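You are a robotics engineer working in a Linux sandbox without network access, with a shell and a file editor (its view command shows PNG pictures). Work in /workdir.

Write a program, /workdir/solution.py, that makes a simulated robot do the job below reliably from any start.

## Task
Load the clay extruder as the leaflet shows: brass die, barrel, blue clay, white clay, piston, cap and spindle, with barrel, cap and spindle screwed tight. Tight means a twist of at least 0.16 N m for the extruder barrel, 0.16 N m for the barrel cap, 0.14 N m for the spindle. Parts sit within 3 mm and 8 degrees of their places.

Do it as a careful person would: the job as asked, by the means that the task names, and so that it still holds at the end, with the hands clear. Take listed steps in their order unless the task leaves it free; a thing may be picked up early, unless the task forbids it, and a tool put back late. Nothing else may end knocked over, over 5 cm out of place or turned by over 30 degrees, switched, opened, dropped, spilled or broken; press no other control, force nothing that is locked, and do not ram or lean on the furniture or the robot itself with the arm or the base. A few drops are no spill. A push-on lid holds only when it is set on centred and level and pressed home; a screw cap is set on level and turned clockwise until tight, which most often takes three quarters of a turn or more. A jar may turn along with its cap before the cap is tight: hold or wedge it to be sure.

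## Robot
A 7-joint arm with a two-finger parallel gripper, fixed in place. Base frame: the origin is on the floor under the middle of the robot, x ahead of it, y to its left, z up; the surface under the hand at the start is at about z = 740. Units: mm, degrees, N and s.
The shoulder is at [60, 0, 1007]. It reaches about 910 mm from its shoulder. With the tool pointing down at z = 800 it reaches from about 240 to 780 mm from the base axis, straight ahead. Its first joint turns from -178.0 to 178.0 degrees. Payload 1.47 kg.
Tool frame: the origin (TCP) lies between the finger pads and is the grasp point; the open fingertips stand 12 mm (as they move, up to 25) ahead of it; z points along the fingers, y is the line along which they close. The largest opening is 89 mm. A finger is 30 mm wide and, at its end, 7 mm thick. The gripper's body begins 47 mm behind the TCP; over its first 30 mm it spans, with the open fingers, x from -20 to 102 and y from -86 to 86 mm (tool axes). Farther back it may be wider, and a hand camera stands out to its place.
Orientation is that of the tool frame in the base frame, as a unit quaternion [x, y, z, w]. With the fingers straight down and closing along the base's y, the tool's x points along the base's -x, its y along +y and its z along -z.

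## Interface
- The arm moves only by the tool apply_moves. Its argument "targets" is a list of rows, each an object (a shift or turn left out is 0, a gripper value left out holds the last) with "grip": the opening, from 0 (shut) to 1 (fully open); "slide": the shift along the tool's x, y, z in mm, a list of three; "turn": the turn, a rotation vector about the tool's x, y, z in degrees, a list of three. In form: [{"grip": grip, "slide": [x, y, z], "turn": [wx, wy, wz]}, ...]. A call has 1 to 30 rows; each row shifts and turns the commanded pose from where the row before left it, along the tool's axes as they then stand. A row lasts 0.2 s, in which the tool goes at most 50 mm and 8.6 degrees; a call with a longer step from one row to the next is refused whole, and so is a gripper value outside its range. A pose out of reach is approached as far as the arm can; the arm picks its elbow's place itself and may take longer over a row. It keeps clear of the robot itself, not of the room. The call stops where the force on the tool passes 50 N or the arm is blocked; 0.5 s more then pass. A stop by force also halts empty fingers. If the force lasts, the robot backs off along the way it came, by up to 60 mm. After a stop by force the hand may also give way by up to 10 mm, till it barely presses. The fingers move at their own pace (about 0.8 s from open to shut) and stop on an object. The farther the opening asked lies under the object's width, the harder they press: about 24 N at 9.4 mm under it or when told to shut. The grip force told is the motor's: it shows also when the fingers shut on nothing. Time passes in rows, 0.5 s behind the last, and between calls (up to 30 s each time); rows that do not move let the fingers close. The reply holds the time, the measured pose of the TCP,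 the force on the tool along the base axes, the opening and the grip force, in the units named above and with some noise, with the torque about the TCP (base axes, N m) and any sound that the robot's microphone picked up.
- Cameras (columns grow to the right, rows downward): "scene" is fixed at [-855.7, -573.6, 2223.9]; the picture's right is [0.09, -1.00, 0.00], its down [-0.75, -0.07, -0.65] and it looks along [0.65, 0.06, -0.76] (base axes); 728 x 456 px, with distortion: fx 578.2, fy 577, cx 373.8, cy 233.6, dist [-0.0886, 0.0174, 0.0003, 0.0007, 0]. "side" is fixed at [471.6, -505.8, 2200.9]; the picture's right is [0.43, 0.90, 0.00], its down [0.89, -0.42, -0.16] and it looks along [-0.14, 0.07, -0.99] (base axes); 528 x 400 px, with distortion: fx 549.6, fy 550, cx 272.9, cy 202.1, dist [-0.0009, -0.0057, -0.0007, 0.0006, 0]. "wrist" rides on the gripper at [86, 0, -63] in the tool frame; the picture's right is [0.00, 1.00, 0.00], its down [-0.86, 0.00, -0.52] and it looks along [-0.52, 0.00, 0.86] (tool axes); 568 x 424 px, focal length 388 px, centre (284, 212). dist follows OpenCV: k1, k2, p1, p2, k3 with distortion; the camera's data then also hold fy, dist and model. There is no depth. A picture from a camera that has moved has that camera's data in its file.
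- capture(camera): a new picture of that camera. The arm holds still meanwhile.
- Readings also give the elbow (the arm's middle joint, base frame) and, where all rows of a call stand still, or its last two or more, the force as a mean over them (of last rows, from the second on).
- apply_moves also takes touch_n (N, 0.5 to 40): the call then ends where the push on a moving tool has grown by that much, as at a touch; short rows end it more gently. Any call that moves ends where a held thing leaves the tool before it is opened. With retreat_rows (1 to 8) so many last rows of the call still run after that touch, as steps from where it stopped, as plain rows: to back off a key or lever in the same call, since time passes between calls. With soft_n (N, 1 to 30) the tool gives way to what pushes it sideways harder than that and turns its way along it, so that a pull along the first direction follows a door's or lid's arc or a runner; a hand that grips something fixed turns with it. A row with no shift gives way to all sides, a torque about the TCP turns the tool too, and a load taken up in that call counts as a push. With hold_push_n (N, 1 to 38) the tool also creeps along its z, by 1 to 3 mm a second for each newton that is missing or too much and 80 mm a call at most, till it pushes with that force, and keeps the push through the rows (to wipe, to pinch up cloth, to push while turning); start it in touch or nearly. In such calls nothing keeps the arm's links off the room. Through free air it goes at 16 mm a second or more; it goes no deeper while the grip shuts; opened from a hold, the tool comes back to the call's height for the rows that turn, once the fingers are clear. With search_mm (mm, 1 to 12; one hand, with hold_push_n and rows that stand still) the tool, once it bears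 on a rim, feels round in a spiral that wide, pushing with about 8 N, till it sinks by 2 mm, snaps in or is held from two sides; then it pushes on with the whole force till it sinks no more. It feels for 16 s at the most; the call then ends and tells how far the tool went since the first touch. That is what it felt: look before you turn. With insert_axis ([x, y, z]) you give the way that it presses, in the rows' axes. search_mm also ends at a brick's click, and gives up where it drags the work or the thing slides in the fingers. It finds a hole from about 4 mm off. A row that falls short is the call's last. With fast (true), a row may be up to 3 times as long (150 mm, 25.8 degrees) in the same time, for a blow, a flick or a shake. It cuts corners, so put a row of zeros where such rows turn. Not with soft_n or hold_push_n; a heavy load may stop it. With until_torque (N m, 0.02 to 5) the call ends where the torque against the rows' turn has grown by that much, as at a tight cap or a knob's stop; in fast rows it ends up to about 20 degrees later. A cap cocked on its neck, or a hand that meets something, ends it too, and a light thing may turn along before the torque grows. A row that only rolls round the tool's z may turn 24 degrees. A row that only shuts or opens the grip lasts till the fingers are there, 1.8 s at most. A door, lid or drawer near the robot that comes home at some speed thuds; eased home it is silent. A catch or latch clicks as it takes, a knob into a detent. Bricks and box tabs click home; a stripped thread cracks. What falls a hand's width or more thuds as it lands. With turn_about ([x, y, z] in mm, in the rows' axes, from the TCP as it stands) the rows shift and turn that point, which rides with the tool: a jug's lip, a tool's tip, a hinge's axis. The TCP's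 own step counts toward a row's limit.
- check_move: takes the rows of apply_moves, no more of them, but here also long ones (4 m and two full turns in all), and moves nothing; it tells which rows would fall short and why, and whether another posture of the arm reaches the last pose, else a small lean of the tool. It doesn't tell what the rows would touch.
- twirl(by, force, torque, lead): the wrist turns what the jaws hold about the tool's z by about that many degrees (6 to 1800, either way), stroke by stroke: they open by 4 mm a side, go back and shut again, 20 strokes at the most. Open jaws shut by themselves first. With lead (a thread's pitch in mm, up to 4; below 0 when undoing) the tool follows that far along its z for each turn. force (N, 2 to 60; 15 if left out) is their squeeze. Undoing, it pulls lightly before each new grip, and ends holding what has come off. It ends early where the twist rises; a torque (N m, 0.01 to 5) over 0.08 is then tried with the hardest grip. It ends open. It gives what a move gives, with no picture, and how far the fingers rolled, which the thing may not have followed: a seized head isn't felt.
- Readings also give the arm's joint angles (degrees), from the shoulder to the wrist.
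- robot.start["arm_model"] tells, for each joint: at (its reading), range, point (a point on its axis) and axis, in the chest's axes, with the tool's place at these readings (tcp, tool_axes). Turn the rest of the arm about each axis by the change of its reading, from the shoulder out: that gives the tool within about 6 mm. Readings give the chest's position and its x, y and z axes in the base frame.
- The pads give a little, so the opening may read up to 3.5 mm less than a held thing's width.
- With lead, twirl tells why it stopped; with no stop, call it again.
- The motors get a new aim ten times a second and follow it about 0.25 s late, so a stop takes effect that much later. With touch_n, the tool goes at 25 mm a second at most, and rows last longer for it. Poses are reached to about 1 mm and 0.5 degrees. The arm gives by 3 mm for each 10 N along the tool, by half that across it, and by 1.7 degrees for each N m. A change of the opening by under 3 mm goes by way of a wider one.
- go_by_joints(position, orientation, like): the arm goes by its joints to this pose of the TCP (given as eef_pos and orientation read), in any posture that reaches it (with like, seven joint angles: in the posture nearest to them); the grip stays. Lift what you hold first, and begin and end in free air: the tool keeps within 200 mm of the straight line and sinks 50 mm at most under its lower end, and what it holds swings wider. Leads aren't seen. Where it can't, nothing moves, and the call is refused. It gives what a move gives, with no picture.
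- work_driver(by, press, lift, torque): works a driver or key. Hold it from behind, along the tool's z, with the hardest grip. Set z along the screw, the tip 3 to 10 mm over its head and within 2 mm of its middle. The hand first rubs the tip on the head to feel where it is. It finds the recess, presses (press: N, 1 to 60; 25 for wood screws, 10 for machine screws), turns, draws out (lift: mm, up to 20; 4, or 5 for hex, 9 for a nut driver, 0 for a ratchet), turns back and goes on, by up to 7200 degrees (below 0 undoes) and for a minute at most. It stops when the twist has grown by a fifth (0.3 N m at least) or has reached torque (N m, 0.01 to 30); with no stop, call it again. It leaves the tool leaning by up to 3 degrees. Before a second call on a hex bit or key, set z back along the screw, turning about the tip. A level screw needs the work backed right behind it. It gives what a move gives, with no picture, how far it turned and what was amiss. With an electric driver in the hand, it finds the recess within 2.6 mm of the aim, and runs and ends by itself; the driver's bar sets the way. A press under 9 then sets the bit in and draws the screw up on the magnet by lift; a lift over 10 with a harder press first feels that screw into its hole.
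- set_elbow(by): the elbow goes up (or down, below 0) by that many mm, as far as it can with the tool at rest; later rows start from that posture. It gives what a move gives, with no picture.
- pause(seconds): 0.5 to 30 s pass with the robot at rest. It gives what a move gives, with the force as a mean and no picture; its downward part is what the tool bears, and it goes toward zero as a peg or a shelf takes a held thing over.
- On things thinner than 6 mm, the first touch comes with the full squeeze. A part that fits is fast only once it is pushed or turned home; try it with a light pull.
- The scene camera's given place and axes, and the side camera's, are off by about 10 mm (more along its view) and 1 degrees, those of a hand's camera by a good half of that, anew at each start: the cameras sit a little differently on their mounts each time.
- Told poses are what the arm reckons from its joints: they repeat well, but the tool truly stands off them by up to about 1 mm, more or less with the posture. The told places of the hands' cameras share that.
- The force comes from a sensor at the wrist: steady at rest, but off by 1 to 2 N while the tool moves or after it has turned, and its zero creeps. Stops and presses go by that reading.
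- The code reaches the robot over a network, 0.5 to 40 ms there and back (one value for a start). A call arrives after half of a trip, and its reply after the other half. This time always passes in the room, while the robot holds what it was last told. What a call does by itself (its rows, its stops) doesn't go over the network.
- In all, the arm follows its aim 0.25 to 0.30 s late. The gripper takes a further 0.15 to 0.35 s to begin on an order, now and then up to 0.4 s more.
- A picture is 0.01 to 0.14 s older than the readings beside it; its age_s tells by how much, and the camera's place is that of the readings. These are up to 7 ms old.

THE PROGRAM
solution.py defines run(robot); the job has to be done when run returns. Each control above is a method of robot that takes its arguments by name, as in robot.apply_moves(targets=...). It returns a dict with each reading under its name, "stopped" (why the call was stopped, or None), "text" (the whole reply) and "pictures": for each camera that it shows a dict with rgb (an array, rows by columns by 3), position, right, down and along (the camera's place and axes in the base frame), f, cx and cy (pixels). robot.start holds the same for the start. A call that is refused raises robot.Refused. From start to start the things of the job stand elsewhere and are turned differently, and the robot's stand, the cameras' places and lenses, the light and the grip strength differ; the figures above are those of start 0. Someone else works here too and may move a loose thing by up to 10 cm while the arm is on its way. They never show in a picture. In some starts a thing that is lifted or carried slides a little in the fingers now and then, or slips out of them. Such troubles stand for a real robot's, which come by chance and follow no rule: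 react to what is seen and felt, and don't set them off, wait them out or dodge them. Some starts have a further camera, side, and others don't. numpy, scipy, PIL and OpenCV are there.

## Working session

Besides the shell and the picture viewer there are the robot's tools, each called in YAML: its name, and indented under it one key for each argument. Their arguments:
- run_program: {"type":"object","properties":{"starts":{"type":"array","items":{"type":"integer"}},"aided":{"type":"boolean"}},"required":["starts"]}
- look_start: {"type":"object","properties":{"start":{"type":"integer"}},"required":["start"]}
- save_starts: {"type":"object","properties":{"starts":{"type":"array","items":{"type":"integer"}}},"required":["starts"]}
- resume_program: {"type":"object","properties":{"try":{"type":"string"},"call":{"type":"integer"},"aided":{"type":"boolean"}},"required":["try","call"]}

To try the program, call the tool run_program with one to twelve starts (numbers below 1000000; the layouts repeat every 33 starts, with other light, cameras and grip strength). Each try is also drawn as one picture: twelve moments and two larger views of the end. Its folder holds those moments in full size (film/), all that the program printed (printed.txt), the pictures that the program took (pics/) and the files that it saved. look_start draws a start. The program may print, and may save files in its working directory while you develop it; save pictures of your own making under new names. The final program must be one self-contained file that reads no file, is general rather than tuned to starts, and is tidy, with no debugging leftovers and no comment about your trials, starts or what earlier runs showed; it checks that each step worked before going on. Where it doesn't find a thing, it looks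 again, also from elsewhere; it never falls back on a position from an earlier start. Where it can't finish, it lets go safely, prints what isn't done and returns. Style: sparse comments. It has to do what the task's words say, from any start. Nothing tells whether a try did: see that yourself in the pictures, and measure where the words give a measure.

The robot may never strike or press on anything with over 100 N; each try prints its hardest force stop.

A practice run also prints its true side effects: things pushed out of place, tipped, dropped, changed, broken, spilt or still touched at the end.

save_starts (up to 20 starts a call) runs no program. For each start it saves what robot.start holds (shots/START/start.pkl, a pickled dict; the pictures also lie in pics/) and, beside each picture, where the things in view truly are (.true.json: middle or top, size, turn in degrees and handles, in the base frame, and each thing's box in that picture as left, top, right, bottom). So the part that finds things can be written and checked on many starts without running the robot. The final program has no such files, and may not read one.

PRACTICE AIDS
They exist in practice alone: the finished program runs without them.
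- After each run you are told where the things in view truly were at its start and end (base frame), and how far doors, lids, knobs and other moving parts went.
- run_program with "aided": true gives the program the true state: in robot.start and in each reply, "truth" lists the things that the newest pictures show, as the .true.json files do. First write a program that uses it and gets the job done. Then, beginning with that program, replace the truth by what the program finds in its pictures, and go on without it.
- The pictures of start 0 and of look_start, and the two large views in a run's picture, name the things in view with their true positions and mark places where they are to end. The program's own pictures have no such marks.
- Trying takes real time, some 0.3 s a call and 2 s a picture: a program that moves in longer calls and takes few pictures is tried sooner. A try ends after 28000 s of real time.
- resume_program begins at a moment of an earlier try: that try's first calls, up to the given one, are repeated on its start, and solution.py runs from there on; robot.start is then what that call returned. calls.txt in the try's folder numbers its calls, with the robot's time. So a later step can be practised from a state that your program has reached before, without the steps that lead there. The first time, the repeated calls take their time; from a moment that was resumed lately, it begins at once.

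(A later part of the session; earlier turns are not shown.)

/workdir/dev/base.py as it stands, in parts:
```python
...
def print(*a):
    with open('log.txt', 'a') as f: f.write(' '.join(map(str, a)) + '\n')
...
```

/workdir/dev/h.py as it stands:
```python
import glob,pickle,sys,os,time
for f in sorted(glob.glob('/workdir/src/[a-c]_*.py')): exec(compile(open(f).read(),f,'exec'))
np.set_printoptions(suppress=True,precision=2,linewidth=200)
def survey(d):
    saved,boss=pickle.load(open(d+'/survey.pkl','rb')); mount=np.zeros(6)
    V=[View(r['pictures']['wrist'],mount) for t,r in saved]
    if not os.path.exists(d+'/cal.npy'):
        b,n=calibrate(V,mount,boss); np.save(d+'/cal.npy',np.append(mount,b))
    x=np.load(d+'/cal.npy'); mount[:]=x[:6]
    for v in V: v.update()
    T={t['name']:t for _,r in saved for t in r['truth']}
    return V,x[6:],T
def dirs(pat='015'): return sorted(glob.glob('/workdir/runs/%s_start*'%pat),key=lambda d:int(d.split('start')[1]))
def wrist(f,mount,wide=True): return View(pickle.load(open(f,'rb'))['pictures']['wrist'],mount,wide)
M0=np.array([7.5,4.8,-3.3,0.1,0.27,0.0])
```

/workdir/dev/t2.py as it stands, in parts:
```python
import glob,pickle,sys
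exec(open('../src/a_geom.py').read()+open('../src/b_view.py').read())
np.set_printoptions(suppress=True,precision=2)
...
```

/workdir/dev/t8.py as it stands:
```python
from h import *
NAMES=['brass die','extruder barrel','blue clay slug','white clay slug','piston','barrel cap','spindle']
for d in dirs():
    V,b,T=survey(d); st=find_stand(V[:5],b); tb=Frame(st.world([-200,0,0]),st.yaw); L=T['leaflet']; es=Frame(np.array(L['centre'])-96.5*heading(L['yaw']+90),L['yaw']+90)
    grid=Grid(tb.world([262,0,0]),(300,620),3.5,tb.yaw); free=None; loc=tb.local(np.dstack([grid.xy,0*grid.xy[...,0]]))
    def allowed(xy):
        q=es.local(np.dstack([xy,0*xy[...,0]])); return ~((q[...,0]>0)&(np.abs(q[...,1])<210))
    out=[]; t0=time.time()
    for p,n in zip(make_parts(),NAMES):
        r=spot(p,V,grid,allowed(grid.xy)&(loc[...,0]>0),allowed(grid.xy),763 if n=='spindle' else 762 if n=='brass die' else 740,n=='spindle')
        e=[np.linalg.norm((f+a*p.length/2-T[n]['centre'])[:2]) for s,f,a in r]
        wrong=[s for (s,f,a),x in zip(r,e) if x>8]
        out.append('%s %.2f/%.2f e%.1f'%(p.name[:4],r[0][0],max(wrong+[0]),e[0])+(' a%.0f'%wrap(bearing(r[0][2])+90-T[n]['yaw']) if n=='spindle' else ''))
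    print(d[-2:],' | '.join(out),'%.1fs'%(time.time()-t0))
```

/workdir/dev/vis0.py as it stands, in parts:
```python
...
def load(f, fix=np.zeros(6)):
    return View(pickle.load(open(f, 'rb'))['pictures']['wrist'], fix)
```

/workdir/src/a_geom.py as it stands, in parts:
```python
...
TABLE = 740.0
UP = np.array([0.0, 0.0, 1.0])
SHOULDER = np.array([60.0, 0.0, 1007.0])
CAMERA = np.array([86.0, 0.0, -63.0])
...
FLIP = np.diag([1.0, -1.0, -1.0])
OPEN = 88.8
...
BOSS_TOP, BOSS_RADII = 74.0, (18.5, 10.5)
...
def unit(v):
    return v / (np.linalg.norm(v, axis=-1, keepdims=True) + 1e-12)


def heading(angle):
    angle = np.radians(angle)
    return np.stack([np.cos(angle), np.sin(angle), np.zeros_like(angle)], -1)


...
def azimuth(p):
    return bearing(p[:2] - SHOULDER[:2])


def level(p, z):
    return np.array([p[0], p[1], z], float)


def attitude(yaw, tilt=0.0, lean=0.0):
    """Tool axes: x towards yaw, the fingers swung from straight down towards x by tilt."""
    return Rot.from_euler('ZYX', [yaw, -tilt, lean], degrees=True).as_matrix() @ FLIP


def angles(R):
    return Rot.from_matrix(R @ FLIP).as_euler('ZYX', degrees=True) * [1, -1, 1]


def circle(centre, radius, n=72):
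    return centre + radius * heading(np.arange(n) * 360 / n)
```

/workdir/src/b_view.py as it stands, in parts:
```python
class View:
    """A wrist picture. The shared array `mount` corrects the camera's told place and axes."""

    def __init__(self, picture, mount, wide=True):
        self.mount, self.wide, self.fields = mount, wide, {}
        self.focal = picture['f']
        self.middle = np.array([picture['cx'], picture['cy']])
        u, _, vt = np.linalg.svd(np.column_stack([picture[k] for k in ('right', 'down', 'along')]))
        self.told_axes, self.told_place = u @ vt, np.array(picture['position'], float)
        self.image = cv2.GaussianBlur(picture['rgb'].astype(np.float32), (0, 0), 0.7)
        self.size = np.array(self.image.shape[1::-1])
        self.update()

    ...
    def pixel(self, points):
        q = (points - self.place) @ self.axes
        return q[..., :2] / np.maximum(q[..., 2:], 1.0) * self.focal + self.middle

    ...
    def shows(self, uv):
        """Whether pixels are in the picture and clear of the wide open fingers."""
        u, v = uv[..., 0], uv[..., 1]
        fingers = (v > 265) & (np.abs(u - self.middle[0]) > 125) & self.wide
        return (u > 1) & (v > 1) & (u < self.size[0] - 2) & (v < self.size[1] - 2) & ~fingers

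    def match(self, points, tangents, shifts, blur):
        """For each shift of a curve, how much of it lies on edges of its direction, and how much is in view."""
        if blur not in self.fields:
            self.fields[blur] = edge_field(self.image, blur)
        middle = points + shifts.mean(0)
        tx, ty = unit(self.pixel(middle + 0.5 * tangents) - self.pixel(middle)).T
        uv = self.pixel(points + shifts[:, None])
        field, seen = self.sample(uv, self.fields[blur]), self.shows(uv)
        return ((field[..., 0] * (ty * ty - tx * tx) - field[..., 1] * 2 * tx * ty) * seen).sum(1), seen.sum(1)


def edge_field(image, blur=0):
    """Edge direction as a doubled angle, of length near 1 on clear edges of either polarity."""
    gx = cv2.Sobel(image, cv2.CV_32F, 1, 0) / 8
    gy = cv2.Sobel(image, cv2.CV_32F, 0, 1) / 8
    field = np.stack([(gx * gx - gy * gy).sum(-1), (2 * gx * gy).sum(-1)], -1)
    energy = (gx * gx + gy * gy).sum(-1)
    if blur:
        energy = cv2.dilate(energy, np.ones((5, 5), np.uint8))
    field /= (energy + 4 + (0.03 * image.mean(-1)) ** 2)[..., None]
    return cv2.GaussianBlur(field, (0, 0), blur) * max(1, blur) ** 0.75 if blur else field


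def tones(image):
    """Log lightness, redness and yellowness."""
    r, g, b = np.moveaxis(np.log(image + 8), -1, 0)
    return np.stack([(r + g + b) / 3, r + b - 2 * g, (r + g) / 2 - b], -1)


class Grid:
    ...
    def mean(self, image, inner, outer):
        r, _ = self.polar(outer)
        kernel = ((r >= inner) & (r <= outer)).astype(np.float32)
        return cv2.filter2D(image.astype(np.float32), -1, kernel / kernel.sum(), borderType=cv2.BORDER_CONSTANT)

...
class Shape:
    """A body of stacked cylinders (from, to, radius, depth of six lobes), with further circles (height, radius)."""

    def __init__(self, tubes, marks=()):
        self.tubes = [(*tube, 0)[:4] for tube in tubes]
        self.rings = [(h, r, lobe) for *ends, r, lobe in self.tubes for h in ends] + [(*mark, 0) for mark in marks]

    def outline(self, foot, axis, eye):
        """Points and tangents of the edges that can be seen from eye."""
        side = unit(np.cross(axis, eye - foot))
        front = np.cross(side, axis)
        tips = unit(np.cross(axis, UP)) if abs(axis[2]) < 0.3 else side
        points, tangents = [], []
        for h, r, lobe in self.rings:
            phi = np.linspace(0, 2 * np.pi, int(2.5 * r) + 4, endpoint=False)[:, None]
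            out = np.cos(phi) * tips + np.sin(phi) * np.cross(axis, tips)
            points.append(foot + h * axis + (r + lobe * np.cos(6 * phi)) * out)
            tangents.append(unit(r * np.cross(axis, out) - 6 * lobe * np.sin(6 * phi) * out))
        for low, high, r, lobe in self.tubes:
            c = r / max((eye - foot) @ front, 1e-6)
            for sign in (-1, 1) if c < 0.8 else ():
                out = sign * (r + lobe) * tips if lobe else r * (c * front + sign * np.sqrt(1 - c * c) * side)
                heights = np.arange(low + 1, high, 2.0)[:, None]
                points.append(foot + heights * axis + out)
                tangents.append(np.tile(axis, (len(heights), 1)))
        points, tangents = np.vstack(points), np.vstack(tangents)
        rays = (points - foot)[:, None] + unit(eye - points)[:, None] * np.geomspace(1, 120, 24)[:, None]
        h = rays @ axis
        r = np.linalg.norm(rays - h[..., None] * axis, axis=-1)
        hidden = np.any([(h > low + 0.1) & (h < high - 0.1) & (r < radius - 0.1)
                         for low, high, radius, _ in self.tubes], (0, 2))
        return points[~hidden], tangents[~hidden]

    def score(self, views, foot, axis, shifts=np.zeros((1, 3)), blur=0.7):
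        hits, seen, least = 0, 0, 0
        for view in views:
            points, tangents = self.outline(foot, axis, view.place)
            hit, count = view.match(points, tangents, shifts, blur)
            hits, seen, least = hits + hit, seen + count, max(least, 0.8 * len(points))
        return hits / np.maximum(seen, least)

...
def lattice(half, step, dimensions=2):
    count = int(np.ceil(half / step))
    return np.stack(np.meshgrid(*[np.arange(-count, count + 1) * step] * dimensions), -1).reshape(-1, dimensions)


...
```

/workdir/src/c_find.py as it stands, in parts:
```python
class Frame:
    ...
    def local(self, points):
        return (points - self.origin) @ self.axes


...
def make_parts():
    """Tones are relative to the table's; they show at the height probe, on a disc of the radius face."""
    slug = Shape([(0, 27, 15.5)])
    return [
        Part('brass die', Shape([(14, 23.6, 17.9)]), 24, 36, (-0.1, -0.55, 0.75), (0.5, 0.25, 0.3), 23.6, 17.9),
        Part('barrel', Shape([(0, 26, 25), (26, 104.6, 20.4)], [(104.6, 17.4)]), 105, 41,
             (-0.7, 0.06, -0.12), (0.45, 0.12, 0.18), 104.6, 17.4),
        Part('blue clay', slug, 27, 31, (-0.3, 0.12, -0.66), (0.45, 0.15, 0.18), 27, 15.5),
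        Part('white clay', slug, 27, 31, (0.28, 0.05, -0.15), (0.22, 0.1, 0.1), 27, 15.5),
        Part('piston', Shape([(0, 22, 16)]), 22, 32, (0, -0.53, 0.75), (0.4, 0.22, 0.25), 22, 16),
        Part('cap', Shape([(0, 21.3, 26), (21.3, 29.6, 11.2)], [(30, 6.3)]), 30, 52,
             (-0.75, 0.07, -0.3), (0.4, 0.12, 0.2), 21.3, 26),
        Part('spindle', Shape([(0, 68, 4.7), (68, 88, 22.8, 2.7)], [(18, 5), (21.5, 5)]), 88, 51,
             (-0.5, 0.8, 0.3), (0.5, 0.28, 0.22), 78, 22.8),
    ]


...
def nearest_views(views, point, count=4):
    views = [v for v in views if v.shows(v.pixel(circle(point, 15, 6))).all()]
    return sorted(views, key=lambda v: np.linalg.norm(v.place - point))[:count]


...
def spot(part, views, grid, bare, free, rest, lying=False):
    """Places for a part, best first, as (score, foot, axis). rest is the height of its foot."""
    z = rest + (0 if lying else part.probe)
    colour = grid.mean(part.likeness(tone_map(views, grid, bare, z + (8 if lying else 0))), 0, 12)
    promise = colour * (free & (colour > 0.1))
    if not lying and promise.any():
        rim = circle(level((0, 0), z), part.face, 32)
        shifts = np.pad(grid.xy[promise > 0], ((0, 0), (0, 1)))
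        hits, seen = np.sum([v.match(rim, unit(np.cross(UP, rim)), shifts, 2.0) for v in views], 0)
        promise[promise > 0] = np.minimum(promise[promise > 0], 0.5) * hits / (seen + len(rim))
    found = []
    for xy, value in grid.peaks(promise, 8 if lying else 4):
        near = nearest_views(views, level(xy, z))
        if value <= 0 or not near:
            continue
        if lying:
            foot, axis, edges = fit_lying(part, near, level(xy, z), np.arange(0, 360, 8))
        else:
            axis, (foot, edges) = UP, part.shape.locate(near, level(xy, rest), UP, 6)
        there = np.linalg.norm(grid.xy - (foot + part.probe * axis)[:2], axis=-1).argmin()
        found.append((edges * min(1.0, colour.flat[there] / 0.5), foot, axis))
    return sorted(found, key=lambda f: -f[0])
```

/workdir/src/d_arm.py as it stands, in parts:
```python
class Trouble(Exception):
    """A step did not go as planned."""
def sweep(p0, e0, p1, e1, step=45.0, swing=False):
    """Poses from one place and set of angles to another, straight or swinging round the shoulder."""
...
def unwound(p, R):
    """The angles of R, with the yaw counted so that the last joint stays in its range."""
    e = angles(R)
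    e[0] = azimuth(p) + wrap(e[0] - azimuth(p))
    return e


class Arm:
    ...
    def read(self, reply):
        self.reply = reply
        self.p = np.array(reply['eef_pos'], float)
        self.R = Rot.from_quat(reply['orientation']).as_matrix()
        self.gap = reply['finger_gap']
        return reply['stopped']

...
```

```bash
cd /workdir
cd src; python3 - <<'E'
s=open('a_geom.py').read()
s=s.replace("""    return Rot.from_euler('ZYX', [yaw, -tilt, lean], degrees=True).as_matrix() @ FLIP""","""    return Rot.from_euler('ZXY', [yaw, lean, -tilt], degrees=True).as_matrix() @ FLIP""")
s=s.replace("""    return Rot.from_matrix(R @ FLIP).as_euler('ZYX', degrees=True) * [1, -1, 1]""","""    yaw, lean, tilt = Rot.from_matrix(R @ FLIP).as_euler('ZXY', degrees=True)
    return np.array([yaw, -tilt, lean])""")
s=s.replace("def heading(angle):","""def dot(a, b):
    return (a * b).sum(-1)


def square_to(v, axis):
    return unit(v - dot(v, axis)[..., None] * axis)


def heading(angle):""")
open('a_geom.py','w').write(s)
s=open('b_view.py').read()
s=s.replace("def __init__(self, picture, mount, wide=True):\n        self.mount, self.wide, self.fields = mount, wide, {}","def __init__(self, picture, mount, gap=OPEN):\n        self.mount, self.gap, self.fields = mount, gap, {}")
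s=s.replace("fingers = (v > 265) & (np.abs(u - self.middle[0]) > 125) & self.wide","fingers = (v > 260) & (np.abs(u - self.middle[0]) > 1.45 * self.gap)").replace("clear of the wide open fingers","clear of the fingers")
open('b_view.py','w').write(s)
s=open('c_find.py').read()
s=s.replace("[(18, 5), (21.5, 5)])","[(h, 4.7) for h in range(3, 66, 5)])").replace("part.face, 32)","part.face, 20)")
open('c_find.py','w').write(s)
E
sed -i 's/def wrist(f,mount,wide=True): return View(pickle.load(open(f,.rb.))\[.pictures.\]\[.wrist.\],mount,wide)/def wrist(f,mount,gap=OPEN): return View(pickle.load(open(f,"rb"))["pictures"]["wrist"],mount,gap)/; s/\[a-c\]_/[a-f]_/' ../dev/h.py
cat > e_room.py <<'E'

def fingertip(gap):
    """How far the fingertips stand ahead of the TCP."""
    return float(np.interp(gap, [0, 18, 36, 44, 53, 71, OPEN], [24.6, 25.5, 24.6, 23.7, 22.4, 18.4, 12.3]))


def hand_points(gap):
    """Points on the fingers, the gripper's body, the camera and the wrist, in the tool frame."""
    def block(xs, ys, zs):
        return np.stack(np.meshgrid(xs, ys, zs), -1).reshape(-1, 3)

    blocks = []
    for back, thick in ((0, 7), (10, 9), (22, 12), (36, 15), (46, 27), (56, 40)):
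        ys = np.outer([-1, 1], gap / 2 + np.array([0, thick] if back < 30 else [thick])).ravel()
        blocks.append(block(np.linspace(-15, 15, 5 if back < 30 else 3), ys, [fingertip(gap) - back]))
    blocks.append(block([-20, 20], np.linspace(-1, 1, 7) * (gap / 2 + 42), [-47, -75]))
    blocks.append(block([45, 75, 102], np.linspace(-48, 48, 5), [-47, -75, -105]))
    blocks.append(block([-40, 0, 40], [-65, -30, 30, 65], [-80, -115, -150]))
    blocks += [circle(np.array([0, 0, z]), 50, 10) for z in (-185, -220, -255, -290)]
    return np.vstack(blocks)


def posture(p, R):
    """For many poses with the elbow up: spare reach, joints 6 and 7, and points along the forearm."""
    z = R[..., 2]
    flange = p - 247 * z
    forearm = unit(flange - SHOULDER - 300 * UP)
    for _ in range(6):
        offset = square_to(forearm, z)
        wrist = flange - 76 * offset
        distance = np.linalg.norm(wrist - SHOULDER, axis=-1, keepdims=True)
        out = (wrist - SHOULDER) / distance
        up = square_to(UP, out)
        along = np.minimum((297.7 ** 2 - 351.2 ** 2 + distance ** 2) / (2 * distance), 297)
        elbow = SHOULDER + along * out + np.sqrt(np.maximum(297.7 ** 2 - along ** 2, 0)) * up
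        link = unit(wrist - elbow)
        forearm = 0.975 * link - 0.221 * square_to(up, link)
    sixth = np.degrees(np.arccos(np.clip(dot(forearm, z), -1, 1)))
    seventh = np.degrees(np.arctan2(dot(np.cross(offset, R[..., 0]), z), dot(offset, R[..., 0])))
    spare = np.minimum(643 - distance[..., 0], distance[..., 0] - 230)
    return spare, sixth, seventh, np.stack([wrist - k * forearm for k in (-20, 40, 100, 170)], -2)


def outside(*excesses):
    """Distance from a body, given how far a point exceeds each of its bounds."""
    excess = np.stack(excesses, -1)
    return np.linalg.norm(np.maximum(excess, 0), axis=-1) + np.minimum(excess.max(-1), 0)


def box_gap(points, frame, low, high):
    q = frame.local(points)
    return outside(*np.moveaxis(np.maximum(low - q, q - high), -1, 0))


def tube_gap(points, foot, axis, low, high, radius):
    h = (points - foot) @ axis
    return outside(np.maximum(low - h, h - high), np.linalg.norm(points - foot - h[..., None] * axis, axis=-1) - radius)


class Room:
    """What the arm has to keep clear of."""

    def __init__(self, stand, table, depth, parts):
        self.stand, self.table, self.depth, self.parts = stand, table, depth, parts
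        self.easel = self.rack = None
        self.other_dies = []

    def fixed_gaps(self, points):
        gaps = [self.depth - 8 - self.table.local(points)[..., 0],
                box_gap(points, self.stand, (31, -59, 0), (84, 59, 8)),
                box_gap(points, self.stand, (0, -32, 0), (46, 32, 60)),
                tube_gap(points, self.stand.origin, UP, 44, 60, 32),
                tube_gap(points, self.stand.origin, UP, 60, BOSS_TOP, 19)]
        if self.easel:
            x, y, z = np.moveaxis(self.easel.local(points), -1, 0)
            gaps.append(outside(np.maximum(0.503 * z - 0.864 * x, x - 195), np.abs(y) - 210, z - 265) - 5)
        return gaps

    def gaps(self, points, skip=()):
        """The distance of the points from each obstacle."""
        gaps = self.fixed_gaps(points) + [points[..., 2] - TABLE]
        if self.rack:
            gaps.append(box_gap(points, self.rack, (-105, -26, 0), (105, 26, 36)))
            gaps += [tube_gap(points, die, UP, 36, 46, 18) for die in self.other_dies]
        for part in self.parts:
            if part.foot is not None and part not in skip:
                gaps.append(np.min([tube_gap(points, part.foot, part.axis, low, high, r + lobe)
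                                    for low, high, r, lobe in part.shape.tubes], 0))
        return np.array(gaps)

    def judge(self, poses, tool_points, skip=()):
        """For each pose: its least gap to each obstacle, how far it is from the arm's limits, and joint 7."""
        p, R = (np.array(x) for x in zip(*poses))
        spare, sixth, seventh, forearm = posture(p, R)
        points = p[:, None] + np.einsum('nij,kj->nki', R, tool_points)
        gaps = np.minimum(self.gaps(points, skip).min(-1), self.gaps(forearm, skip).min(-1) - 55)
        ease = np.min([spare, 2 * (sixth - 15), 2 * (155 - sixth), 2 * (165 - np.abs(seventh))], 0)
        return gaps.T, ease, seventh

    def route(self, arm, p, R, tool_points, skip=()):
        """The shortest way to a pose, by way of two raised points, that keeps clear of everything."""
        e0, e1 = arm.angles(), unwound(p, R)
        hang = max(-(tool_points @ S[2]).min() for S in (arm.R, R))
        lowest = max(TABLE + 125 + hang, min(arm.p[2], p[2]))
        ways = []
        for rise in (0, 40, 80, 130, 180, 240, 300):
            for radius in (900, 660, 560, 470, 400):
                a, b = (level(SHOULDER + min(radius, np.linalg.norm((q - SHOULDER)[:2])) * heading(azimuth(q)),
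                              max(q[2], lowest + rise)) for q in (arm.p, p))
                length = np.linalg.norm(a - arm.p) + np.linalg.norm(b - p)
                ways += [(length + abs(turn), a, b, e1 + [turn, 0, 0]) for turn in (0, 360, -360)]
        ends, end_ease, _ = self.judge([(arm.p, arm.R), (p, R)], tool_points, skip)
        best = (-np.inf, None)
        for _, a, b, e in sorted(ways, key=lambda way: way[0]):
            if abs(e[0] - e0[0]) > 420:
                continue
            legs = [(arm.p, e0, a, e0, False), (a, e0, b, e, True), (b, e, p, e, False)]
            legs = [leg for leg in legs if leg[4] or np.linalg.norm(leg[2] - leg[0]) > 0.5]
            fine = [pose for *leg, swing in legs for pose in sweep(*leg, 20, swing)]
            gaps, ease, seventh = self.judge(fine, tool_points, skip)
            if ease.min() < min(0, end_ease.min()) - 2 or np.abs(np.diff(seventh, prepend=seventh[0])).max() > 60:
                continue
            margin = (gaps - np.minimum(25, ends.min(0) - 2)).min()
            if margin > best[0] and gaps.min() > min(3, ends.min() - 2):
                best = (margin, [pose for *leg, swing in legs for pose in sweep(*leg, 45, swing)])
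            if best[0] >= 0:
                break
        if best[1] is None:
            raise Trouble('no clear way for the arm')
        return best[1]

    def best_pose(self, options, tool_points, skip=(), count=1):
        """Of options (cost, poses to be passed, ...), the cheapest that are in reach and clear."""
        poses = [pose for option in options for pose in option[1]]
        gaps, ease, _ = self.judge(poses, tool_points, skip)
        gaps, ease = gaps.reshape(len(options), -1, gaps.shape[-1]).min(1), ease.reshape(len(options), -1).min(1)
        costs = [option[0] for option in options] + 3 * np.exp(-np.maximum(gaps, 0) / 6).sum(1) + 2 * np.exp(-np.maximum(ease, 0) / 20)
        valid = (gaps.min(1) > 0.5) & (ease > 0)
        return [(costs[i], *options[i][1:]) for i in np.argsort(costs) if valid[i]][:count]

E
cat > ../dev/t9.py <<'E'
from h import *
import re
saved,_=pickle.load(open('../runs/015_start0/survey.pkl','rb'))
log=[l for l in open('../runs/015_start0/log.txt') if l[:2] in('fi','ca','A ','B ')]
for (t,r),l in list(zip(saved,log))[:8]:
    v=View(r['pictures']['wrist'],np.zeros(6))
    C=np.array([[0,-0.8564,-0.5164],[1,0,0],[0,-0.5164,0.8564]]); R=v.axes@C.T; p=v.place-R@CAMERA
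    s,a,b,_=posture(p[None],R[None]); print(s,a,b,re.search(r'\[.*?\]',l).group())
s=pickle.load(open('../shots/0/start.pkl','rb')); print(posture(np.array([s['eef_pos']]),Rot.from_quat([s['orientation']]).as_matrix()))
E
cd ../dev; python3 t9.py; sed -i 's/^for d in dirs():/for d in dirs()[1:8:3]:/' t8.py; python3 t8.py
```

```text
[198.4] [46.8] [-0.39] [-48.7, -18.9, -9.5, 120.8, -5.0, 46.9, 3.5]
[178.58] [87.92] [143.82] [-62.7, -11.7, 9.3, 111.9, -4.1, 87.8, 142.2]
[159.08] [76.5] [98.61] [-51.5, -0.9, 16.7, 106.7, -32.0, 76.5, 98.5]
[159.05] [76.62] [-98.94] [-21.0, -1.9, -54.1, 107.1, 30.6, 75.8, -97.8]
[177.53] [87.84] [-144.37] [-12.0, -15.7, -40.5, 111.7, -2.9, 87.5, -135.4]
[135.35] [46.82] [-0.21] [-21.4, -33.1, 10.7, 134.8, 10.0, 47.2, -7.5]
[133.45] [46.51] [-0.14] [-34.7, -33.1, 2.7, 135.4, 2.2, 46.4, -1.8]
[134.74] [47.] [-0.18] [-49.9, -33.0, -4.6, 135.1, -3.9, 47.0, 3.2]
(array([178.]), array([71.39]), array([120.34]), array([[[ 264.38, -349.26, 1260.32],
        [ 235.67, -300.2 , 1279.47],
        [ 206.96, -251.14, 1298.62],
        [ 173.47, -193.9 , 1320.96]]]))
t1 bras 0.48/0.20 e1.4 | barr 0.36/0.16 e1.4 | blue 0.58/0.14 e1.6 | whit 0.52/0.23 e0.4 | pist 0.52/0.22 e0.6 | cap 0.43/0.17 e1.1 | spin 0.12/0.06 e2.4 a1 16.9s
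t5 bras 0.36/0.18 e2.9 | barr 0.33/0.18 e2.0 | blue 0.54/0.13 e2.3 | whit 0.48/0.20 e2.5 | pist 0.47/0.16 e1.6 | cap 0.41/0.11 e1.7 | spin 0.12/0.05 e2.9 a1 12.4s
14 bras 0.31/0.25 e2.5 | barr 0.27/0.19 e2.6 | blue 0.49/0.09 e1.0 | whit 0.31/0.15 e0.7 | pist 0.46/0.15 e0.8 | cap 0.37/0.14 e2.2 | spin 0.12/0.12 e70.2 a-179 16.1s
```

```bash
cd /workdir/dev; cat > t10.py <<'E'
from h import *
plain=Shape([(0, 68, 4.7), (68, 88, 22.8, 2.7)], [(18,5),(21.5,5)])
rod=Shape([(0,68,4.5)])
ims=[]
for d in [dirs()[i] for i in (7,2,9,11)]:
    V,b,T=survey(d); t=T['spindle']; a=t['yaw']+90; K=np.array(t['centre'])-34*heading(a)
    near=nearest_views(V,K); sh=np.pad(lattice(3,1),((0,0),(0,1)))
    for S in (plain,rod):
        print(d[-2:],len(near),[round(float(S.score(near,K+78*heading(a+k),-heading(a+k),sh,bl).max()),2) for bl in (2.0,0.7) for k in (0,10,90,180)])
    for v in near:
        im=v.image[...,::-1].astype(np.uint8).copy(); im=cv2.resize(im,None,fx=3,fy=3,interpolation=cv2.INTER_CUBIC)
        for q in v.pixel(plain.outline(K+78*heading(a),-heading(a),v.place)[0]): cv2.circle(im,tuple((q*3+1).round().astype(int).tolist()),1,(0,255,0),-1)
        c=v.pixel(np.array(t['centre']))*3; ims.append(cv2.getRectSubPix(im,(400,280),tuple(c.tolist())))
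    while len(ims)%4: ims.append(ims[0]*0)
cv2.imwrite('../pics/v.png',np.vstack([np.hstack(ims[i:i+4]) for i in range(0,len(ims),4)]))
E
python3 t10.py
```

```text
14 4 [0.15, 0.13, 0.02, 0.15, 0.14, 0.09, 0.02, 0.15]
14 4 [0.11, 0.12, -0.01, 0.02, 0.09, 0.1, 0.01, 0.03]
t2 4 [0.16, 0.12, -0.01, 0.12, 0.16, 0.1, 0.0, 0.12]
t2 4 [0.14, 0.09, -0.0, 0.02, 0.14, 0.07, -0.0, 0.03]
23 4 [0.2, 0.14, -0.02, 0.14, 0.16, 0.1, -0.01, 0.11]
23 4 [0.22, 0.18, -0.01, 0.13, 0.16, 0.13, 0.0, 0.1]
32 4 [0.25, 0.14, 0.03, 0.08, 0.23, 0.1, 0.03, 0.11]
32 4 [0.24, 0.21, -0.02, -0.1, 0.23, 0.14, -0.01, -0.04]
```

View /workdir/pics/v.png

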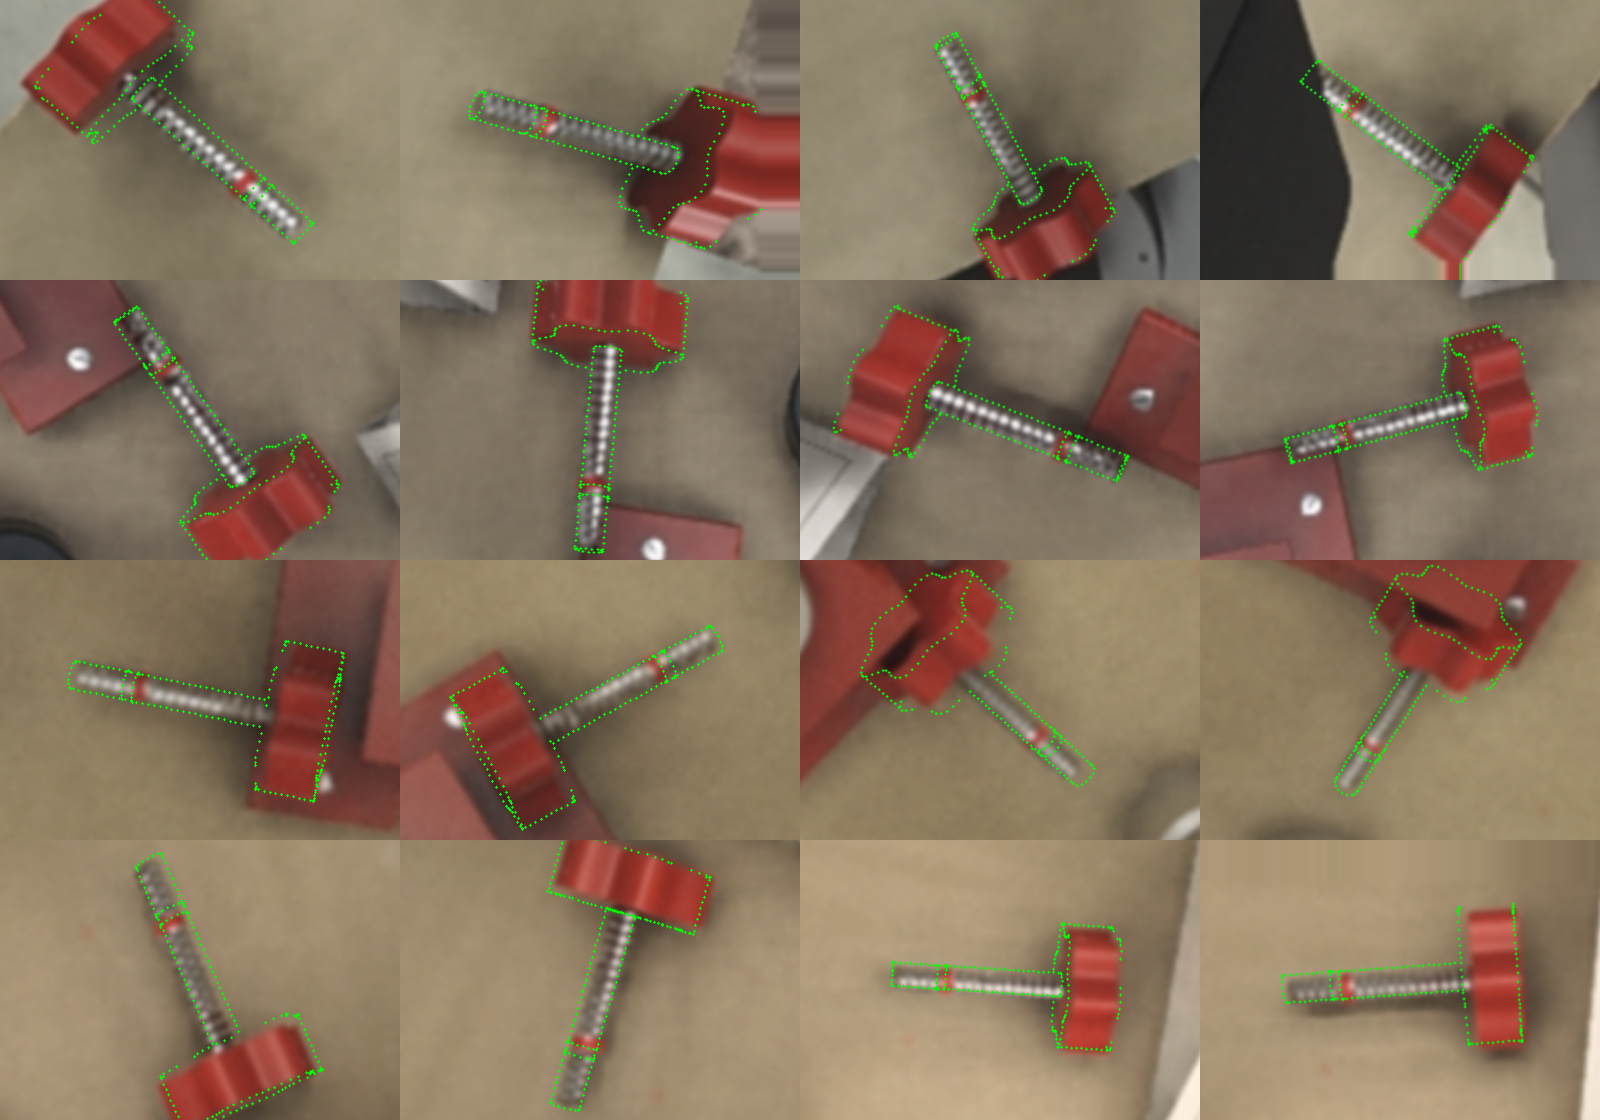

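```bash
cd /workdir/src; python3 - <<'E'
s=open('b_view.py').read()
s=s.replace('''        return ((field[..., 0] * (ty * ty - tx * tx) - field[..., 1] * 2 * tx * ty) * seen).sum(1), seen.sum(1)
''','''        wanted = np.column_stack([ty * ty - tx * tx, -2 * tx * ty, 0.6 * ~tangents.any(1)])
        return (dot(field, wanted) * seen).sum(1), seen.sum(1)
''')
s=s.replace('''        """For each shift of a curve, how much of it lies on edges of its direction, and how much is in view."""
''','''        """For each shift of a curve, how much of it lies on edges of its direction, and how much is in view.

        Points without a tangent ask for texture of any direction.
        """
''')
i=s.index("def edge_field"); j=s.index("def tones")
s=s[:i]+'''def edge_field(image, blur=0):
    """Edge direction as a doubled angle, of length near 1 on clear edges of either polarity, and texture."""
    gx = cv2.Sobel(image, cv2.CV_32F, 1, 0) / 8
    gy = cv2.Sobel(image, cv2.CV_32F, 0, 1) / 8
    energy, noise = dot(gx, gx) + dot(gy, gy), 4 + (0.03 * image.mean(-1)) ** 2
    scale = (cv2.dilate(energy, np.ones((5, 5), np.uint8)) if blur else energy) + noise
    field = np.dstack([(dot(gx, gx) - dot(gy, gy)) / scale, 2 * dot(gx, gy) / scale, energy / (energy + 3 * noise)])
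    return cv2.GaussianBlur(field, (0, 0), blur) * max(1, blur) ** 0.75 if blur else field


'''+s[j:]
s=s.replace('''    """A body of stacked cylinders (from, to, radius, depth of six lobes), with further circles (height, radius)."""

    def __init__(self, tubes, marks=()):
''','''    """Stacked cylinders (from, to, radius, depth of six lobes), further circles (height, radius), a thread."""

    def __init__(self, tubes, marks=(), thread=0):
        self.thread = np.arange(1, thread, 0.7)[:, None]
''')
s=s.replace('''        return points[~hidden], tangents[~hidden]
''','''        return np.vstack([points[~hidden], foot + self.thread * axis]), np.vstack([tangents[~hidden], 0 * self.thread * axis])
''')
open('b_view.py','w').write(s)
s=open('c_find.py').read()
s=s.replace("[(h, 4.7) for h in range(3, 66, 5)])","[(20.5, 5), (24, 5)], 60)")
open('c_find.py','w').write(s)
E
cd ../dev; sed -i 's/^for d in dirs()\[1:8:3\]:/for d in dirs():/; s/in zip(make_parts(),NAMES):/in list(zip(make_parts(),NAMES))[6:]:/' t8.py; python3 t8.py
```

```text
t0 spin 0.30/0.11 e1.3 a0 6.5s
t1 spin 0.29/0.17 e1.4 a-2 6.2s
t2 spin 0.28/0.13 e1.9 a-1 5.3s
t3 spin 0.33/0.15 e1.0 a-1 5.6s
t5 spin 0.28/0.15 e2.0 a-1 6.9s
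t6 spin 0.30/0.11 e1.8 a0 5.7s
t7 spin 0.31/0.15 e1.0 a0 5.0s
14 spin 0.26/0.14 e2.2 a1 4.4s
21 spin 0.31/0.13 e2.6 a1 5.2s
23 spin 0.27/0.12 e0.7 a-1 4.6s
27 spin 0.30/0.10 e0.7 a0 5.1s
32 spin 0.32/0.14 e2.4 a0 5.0s
```

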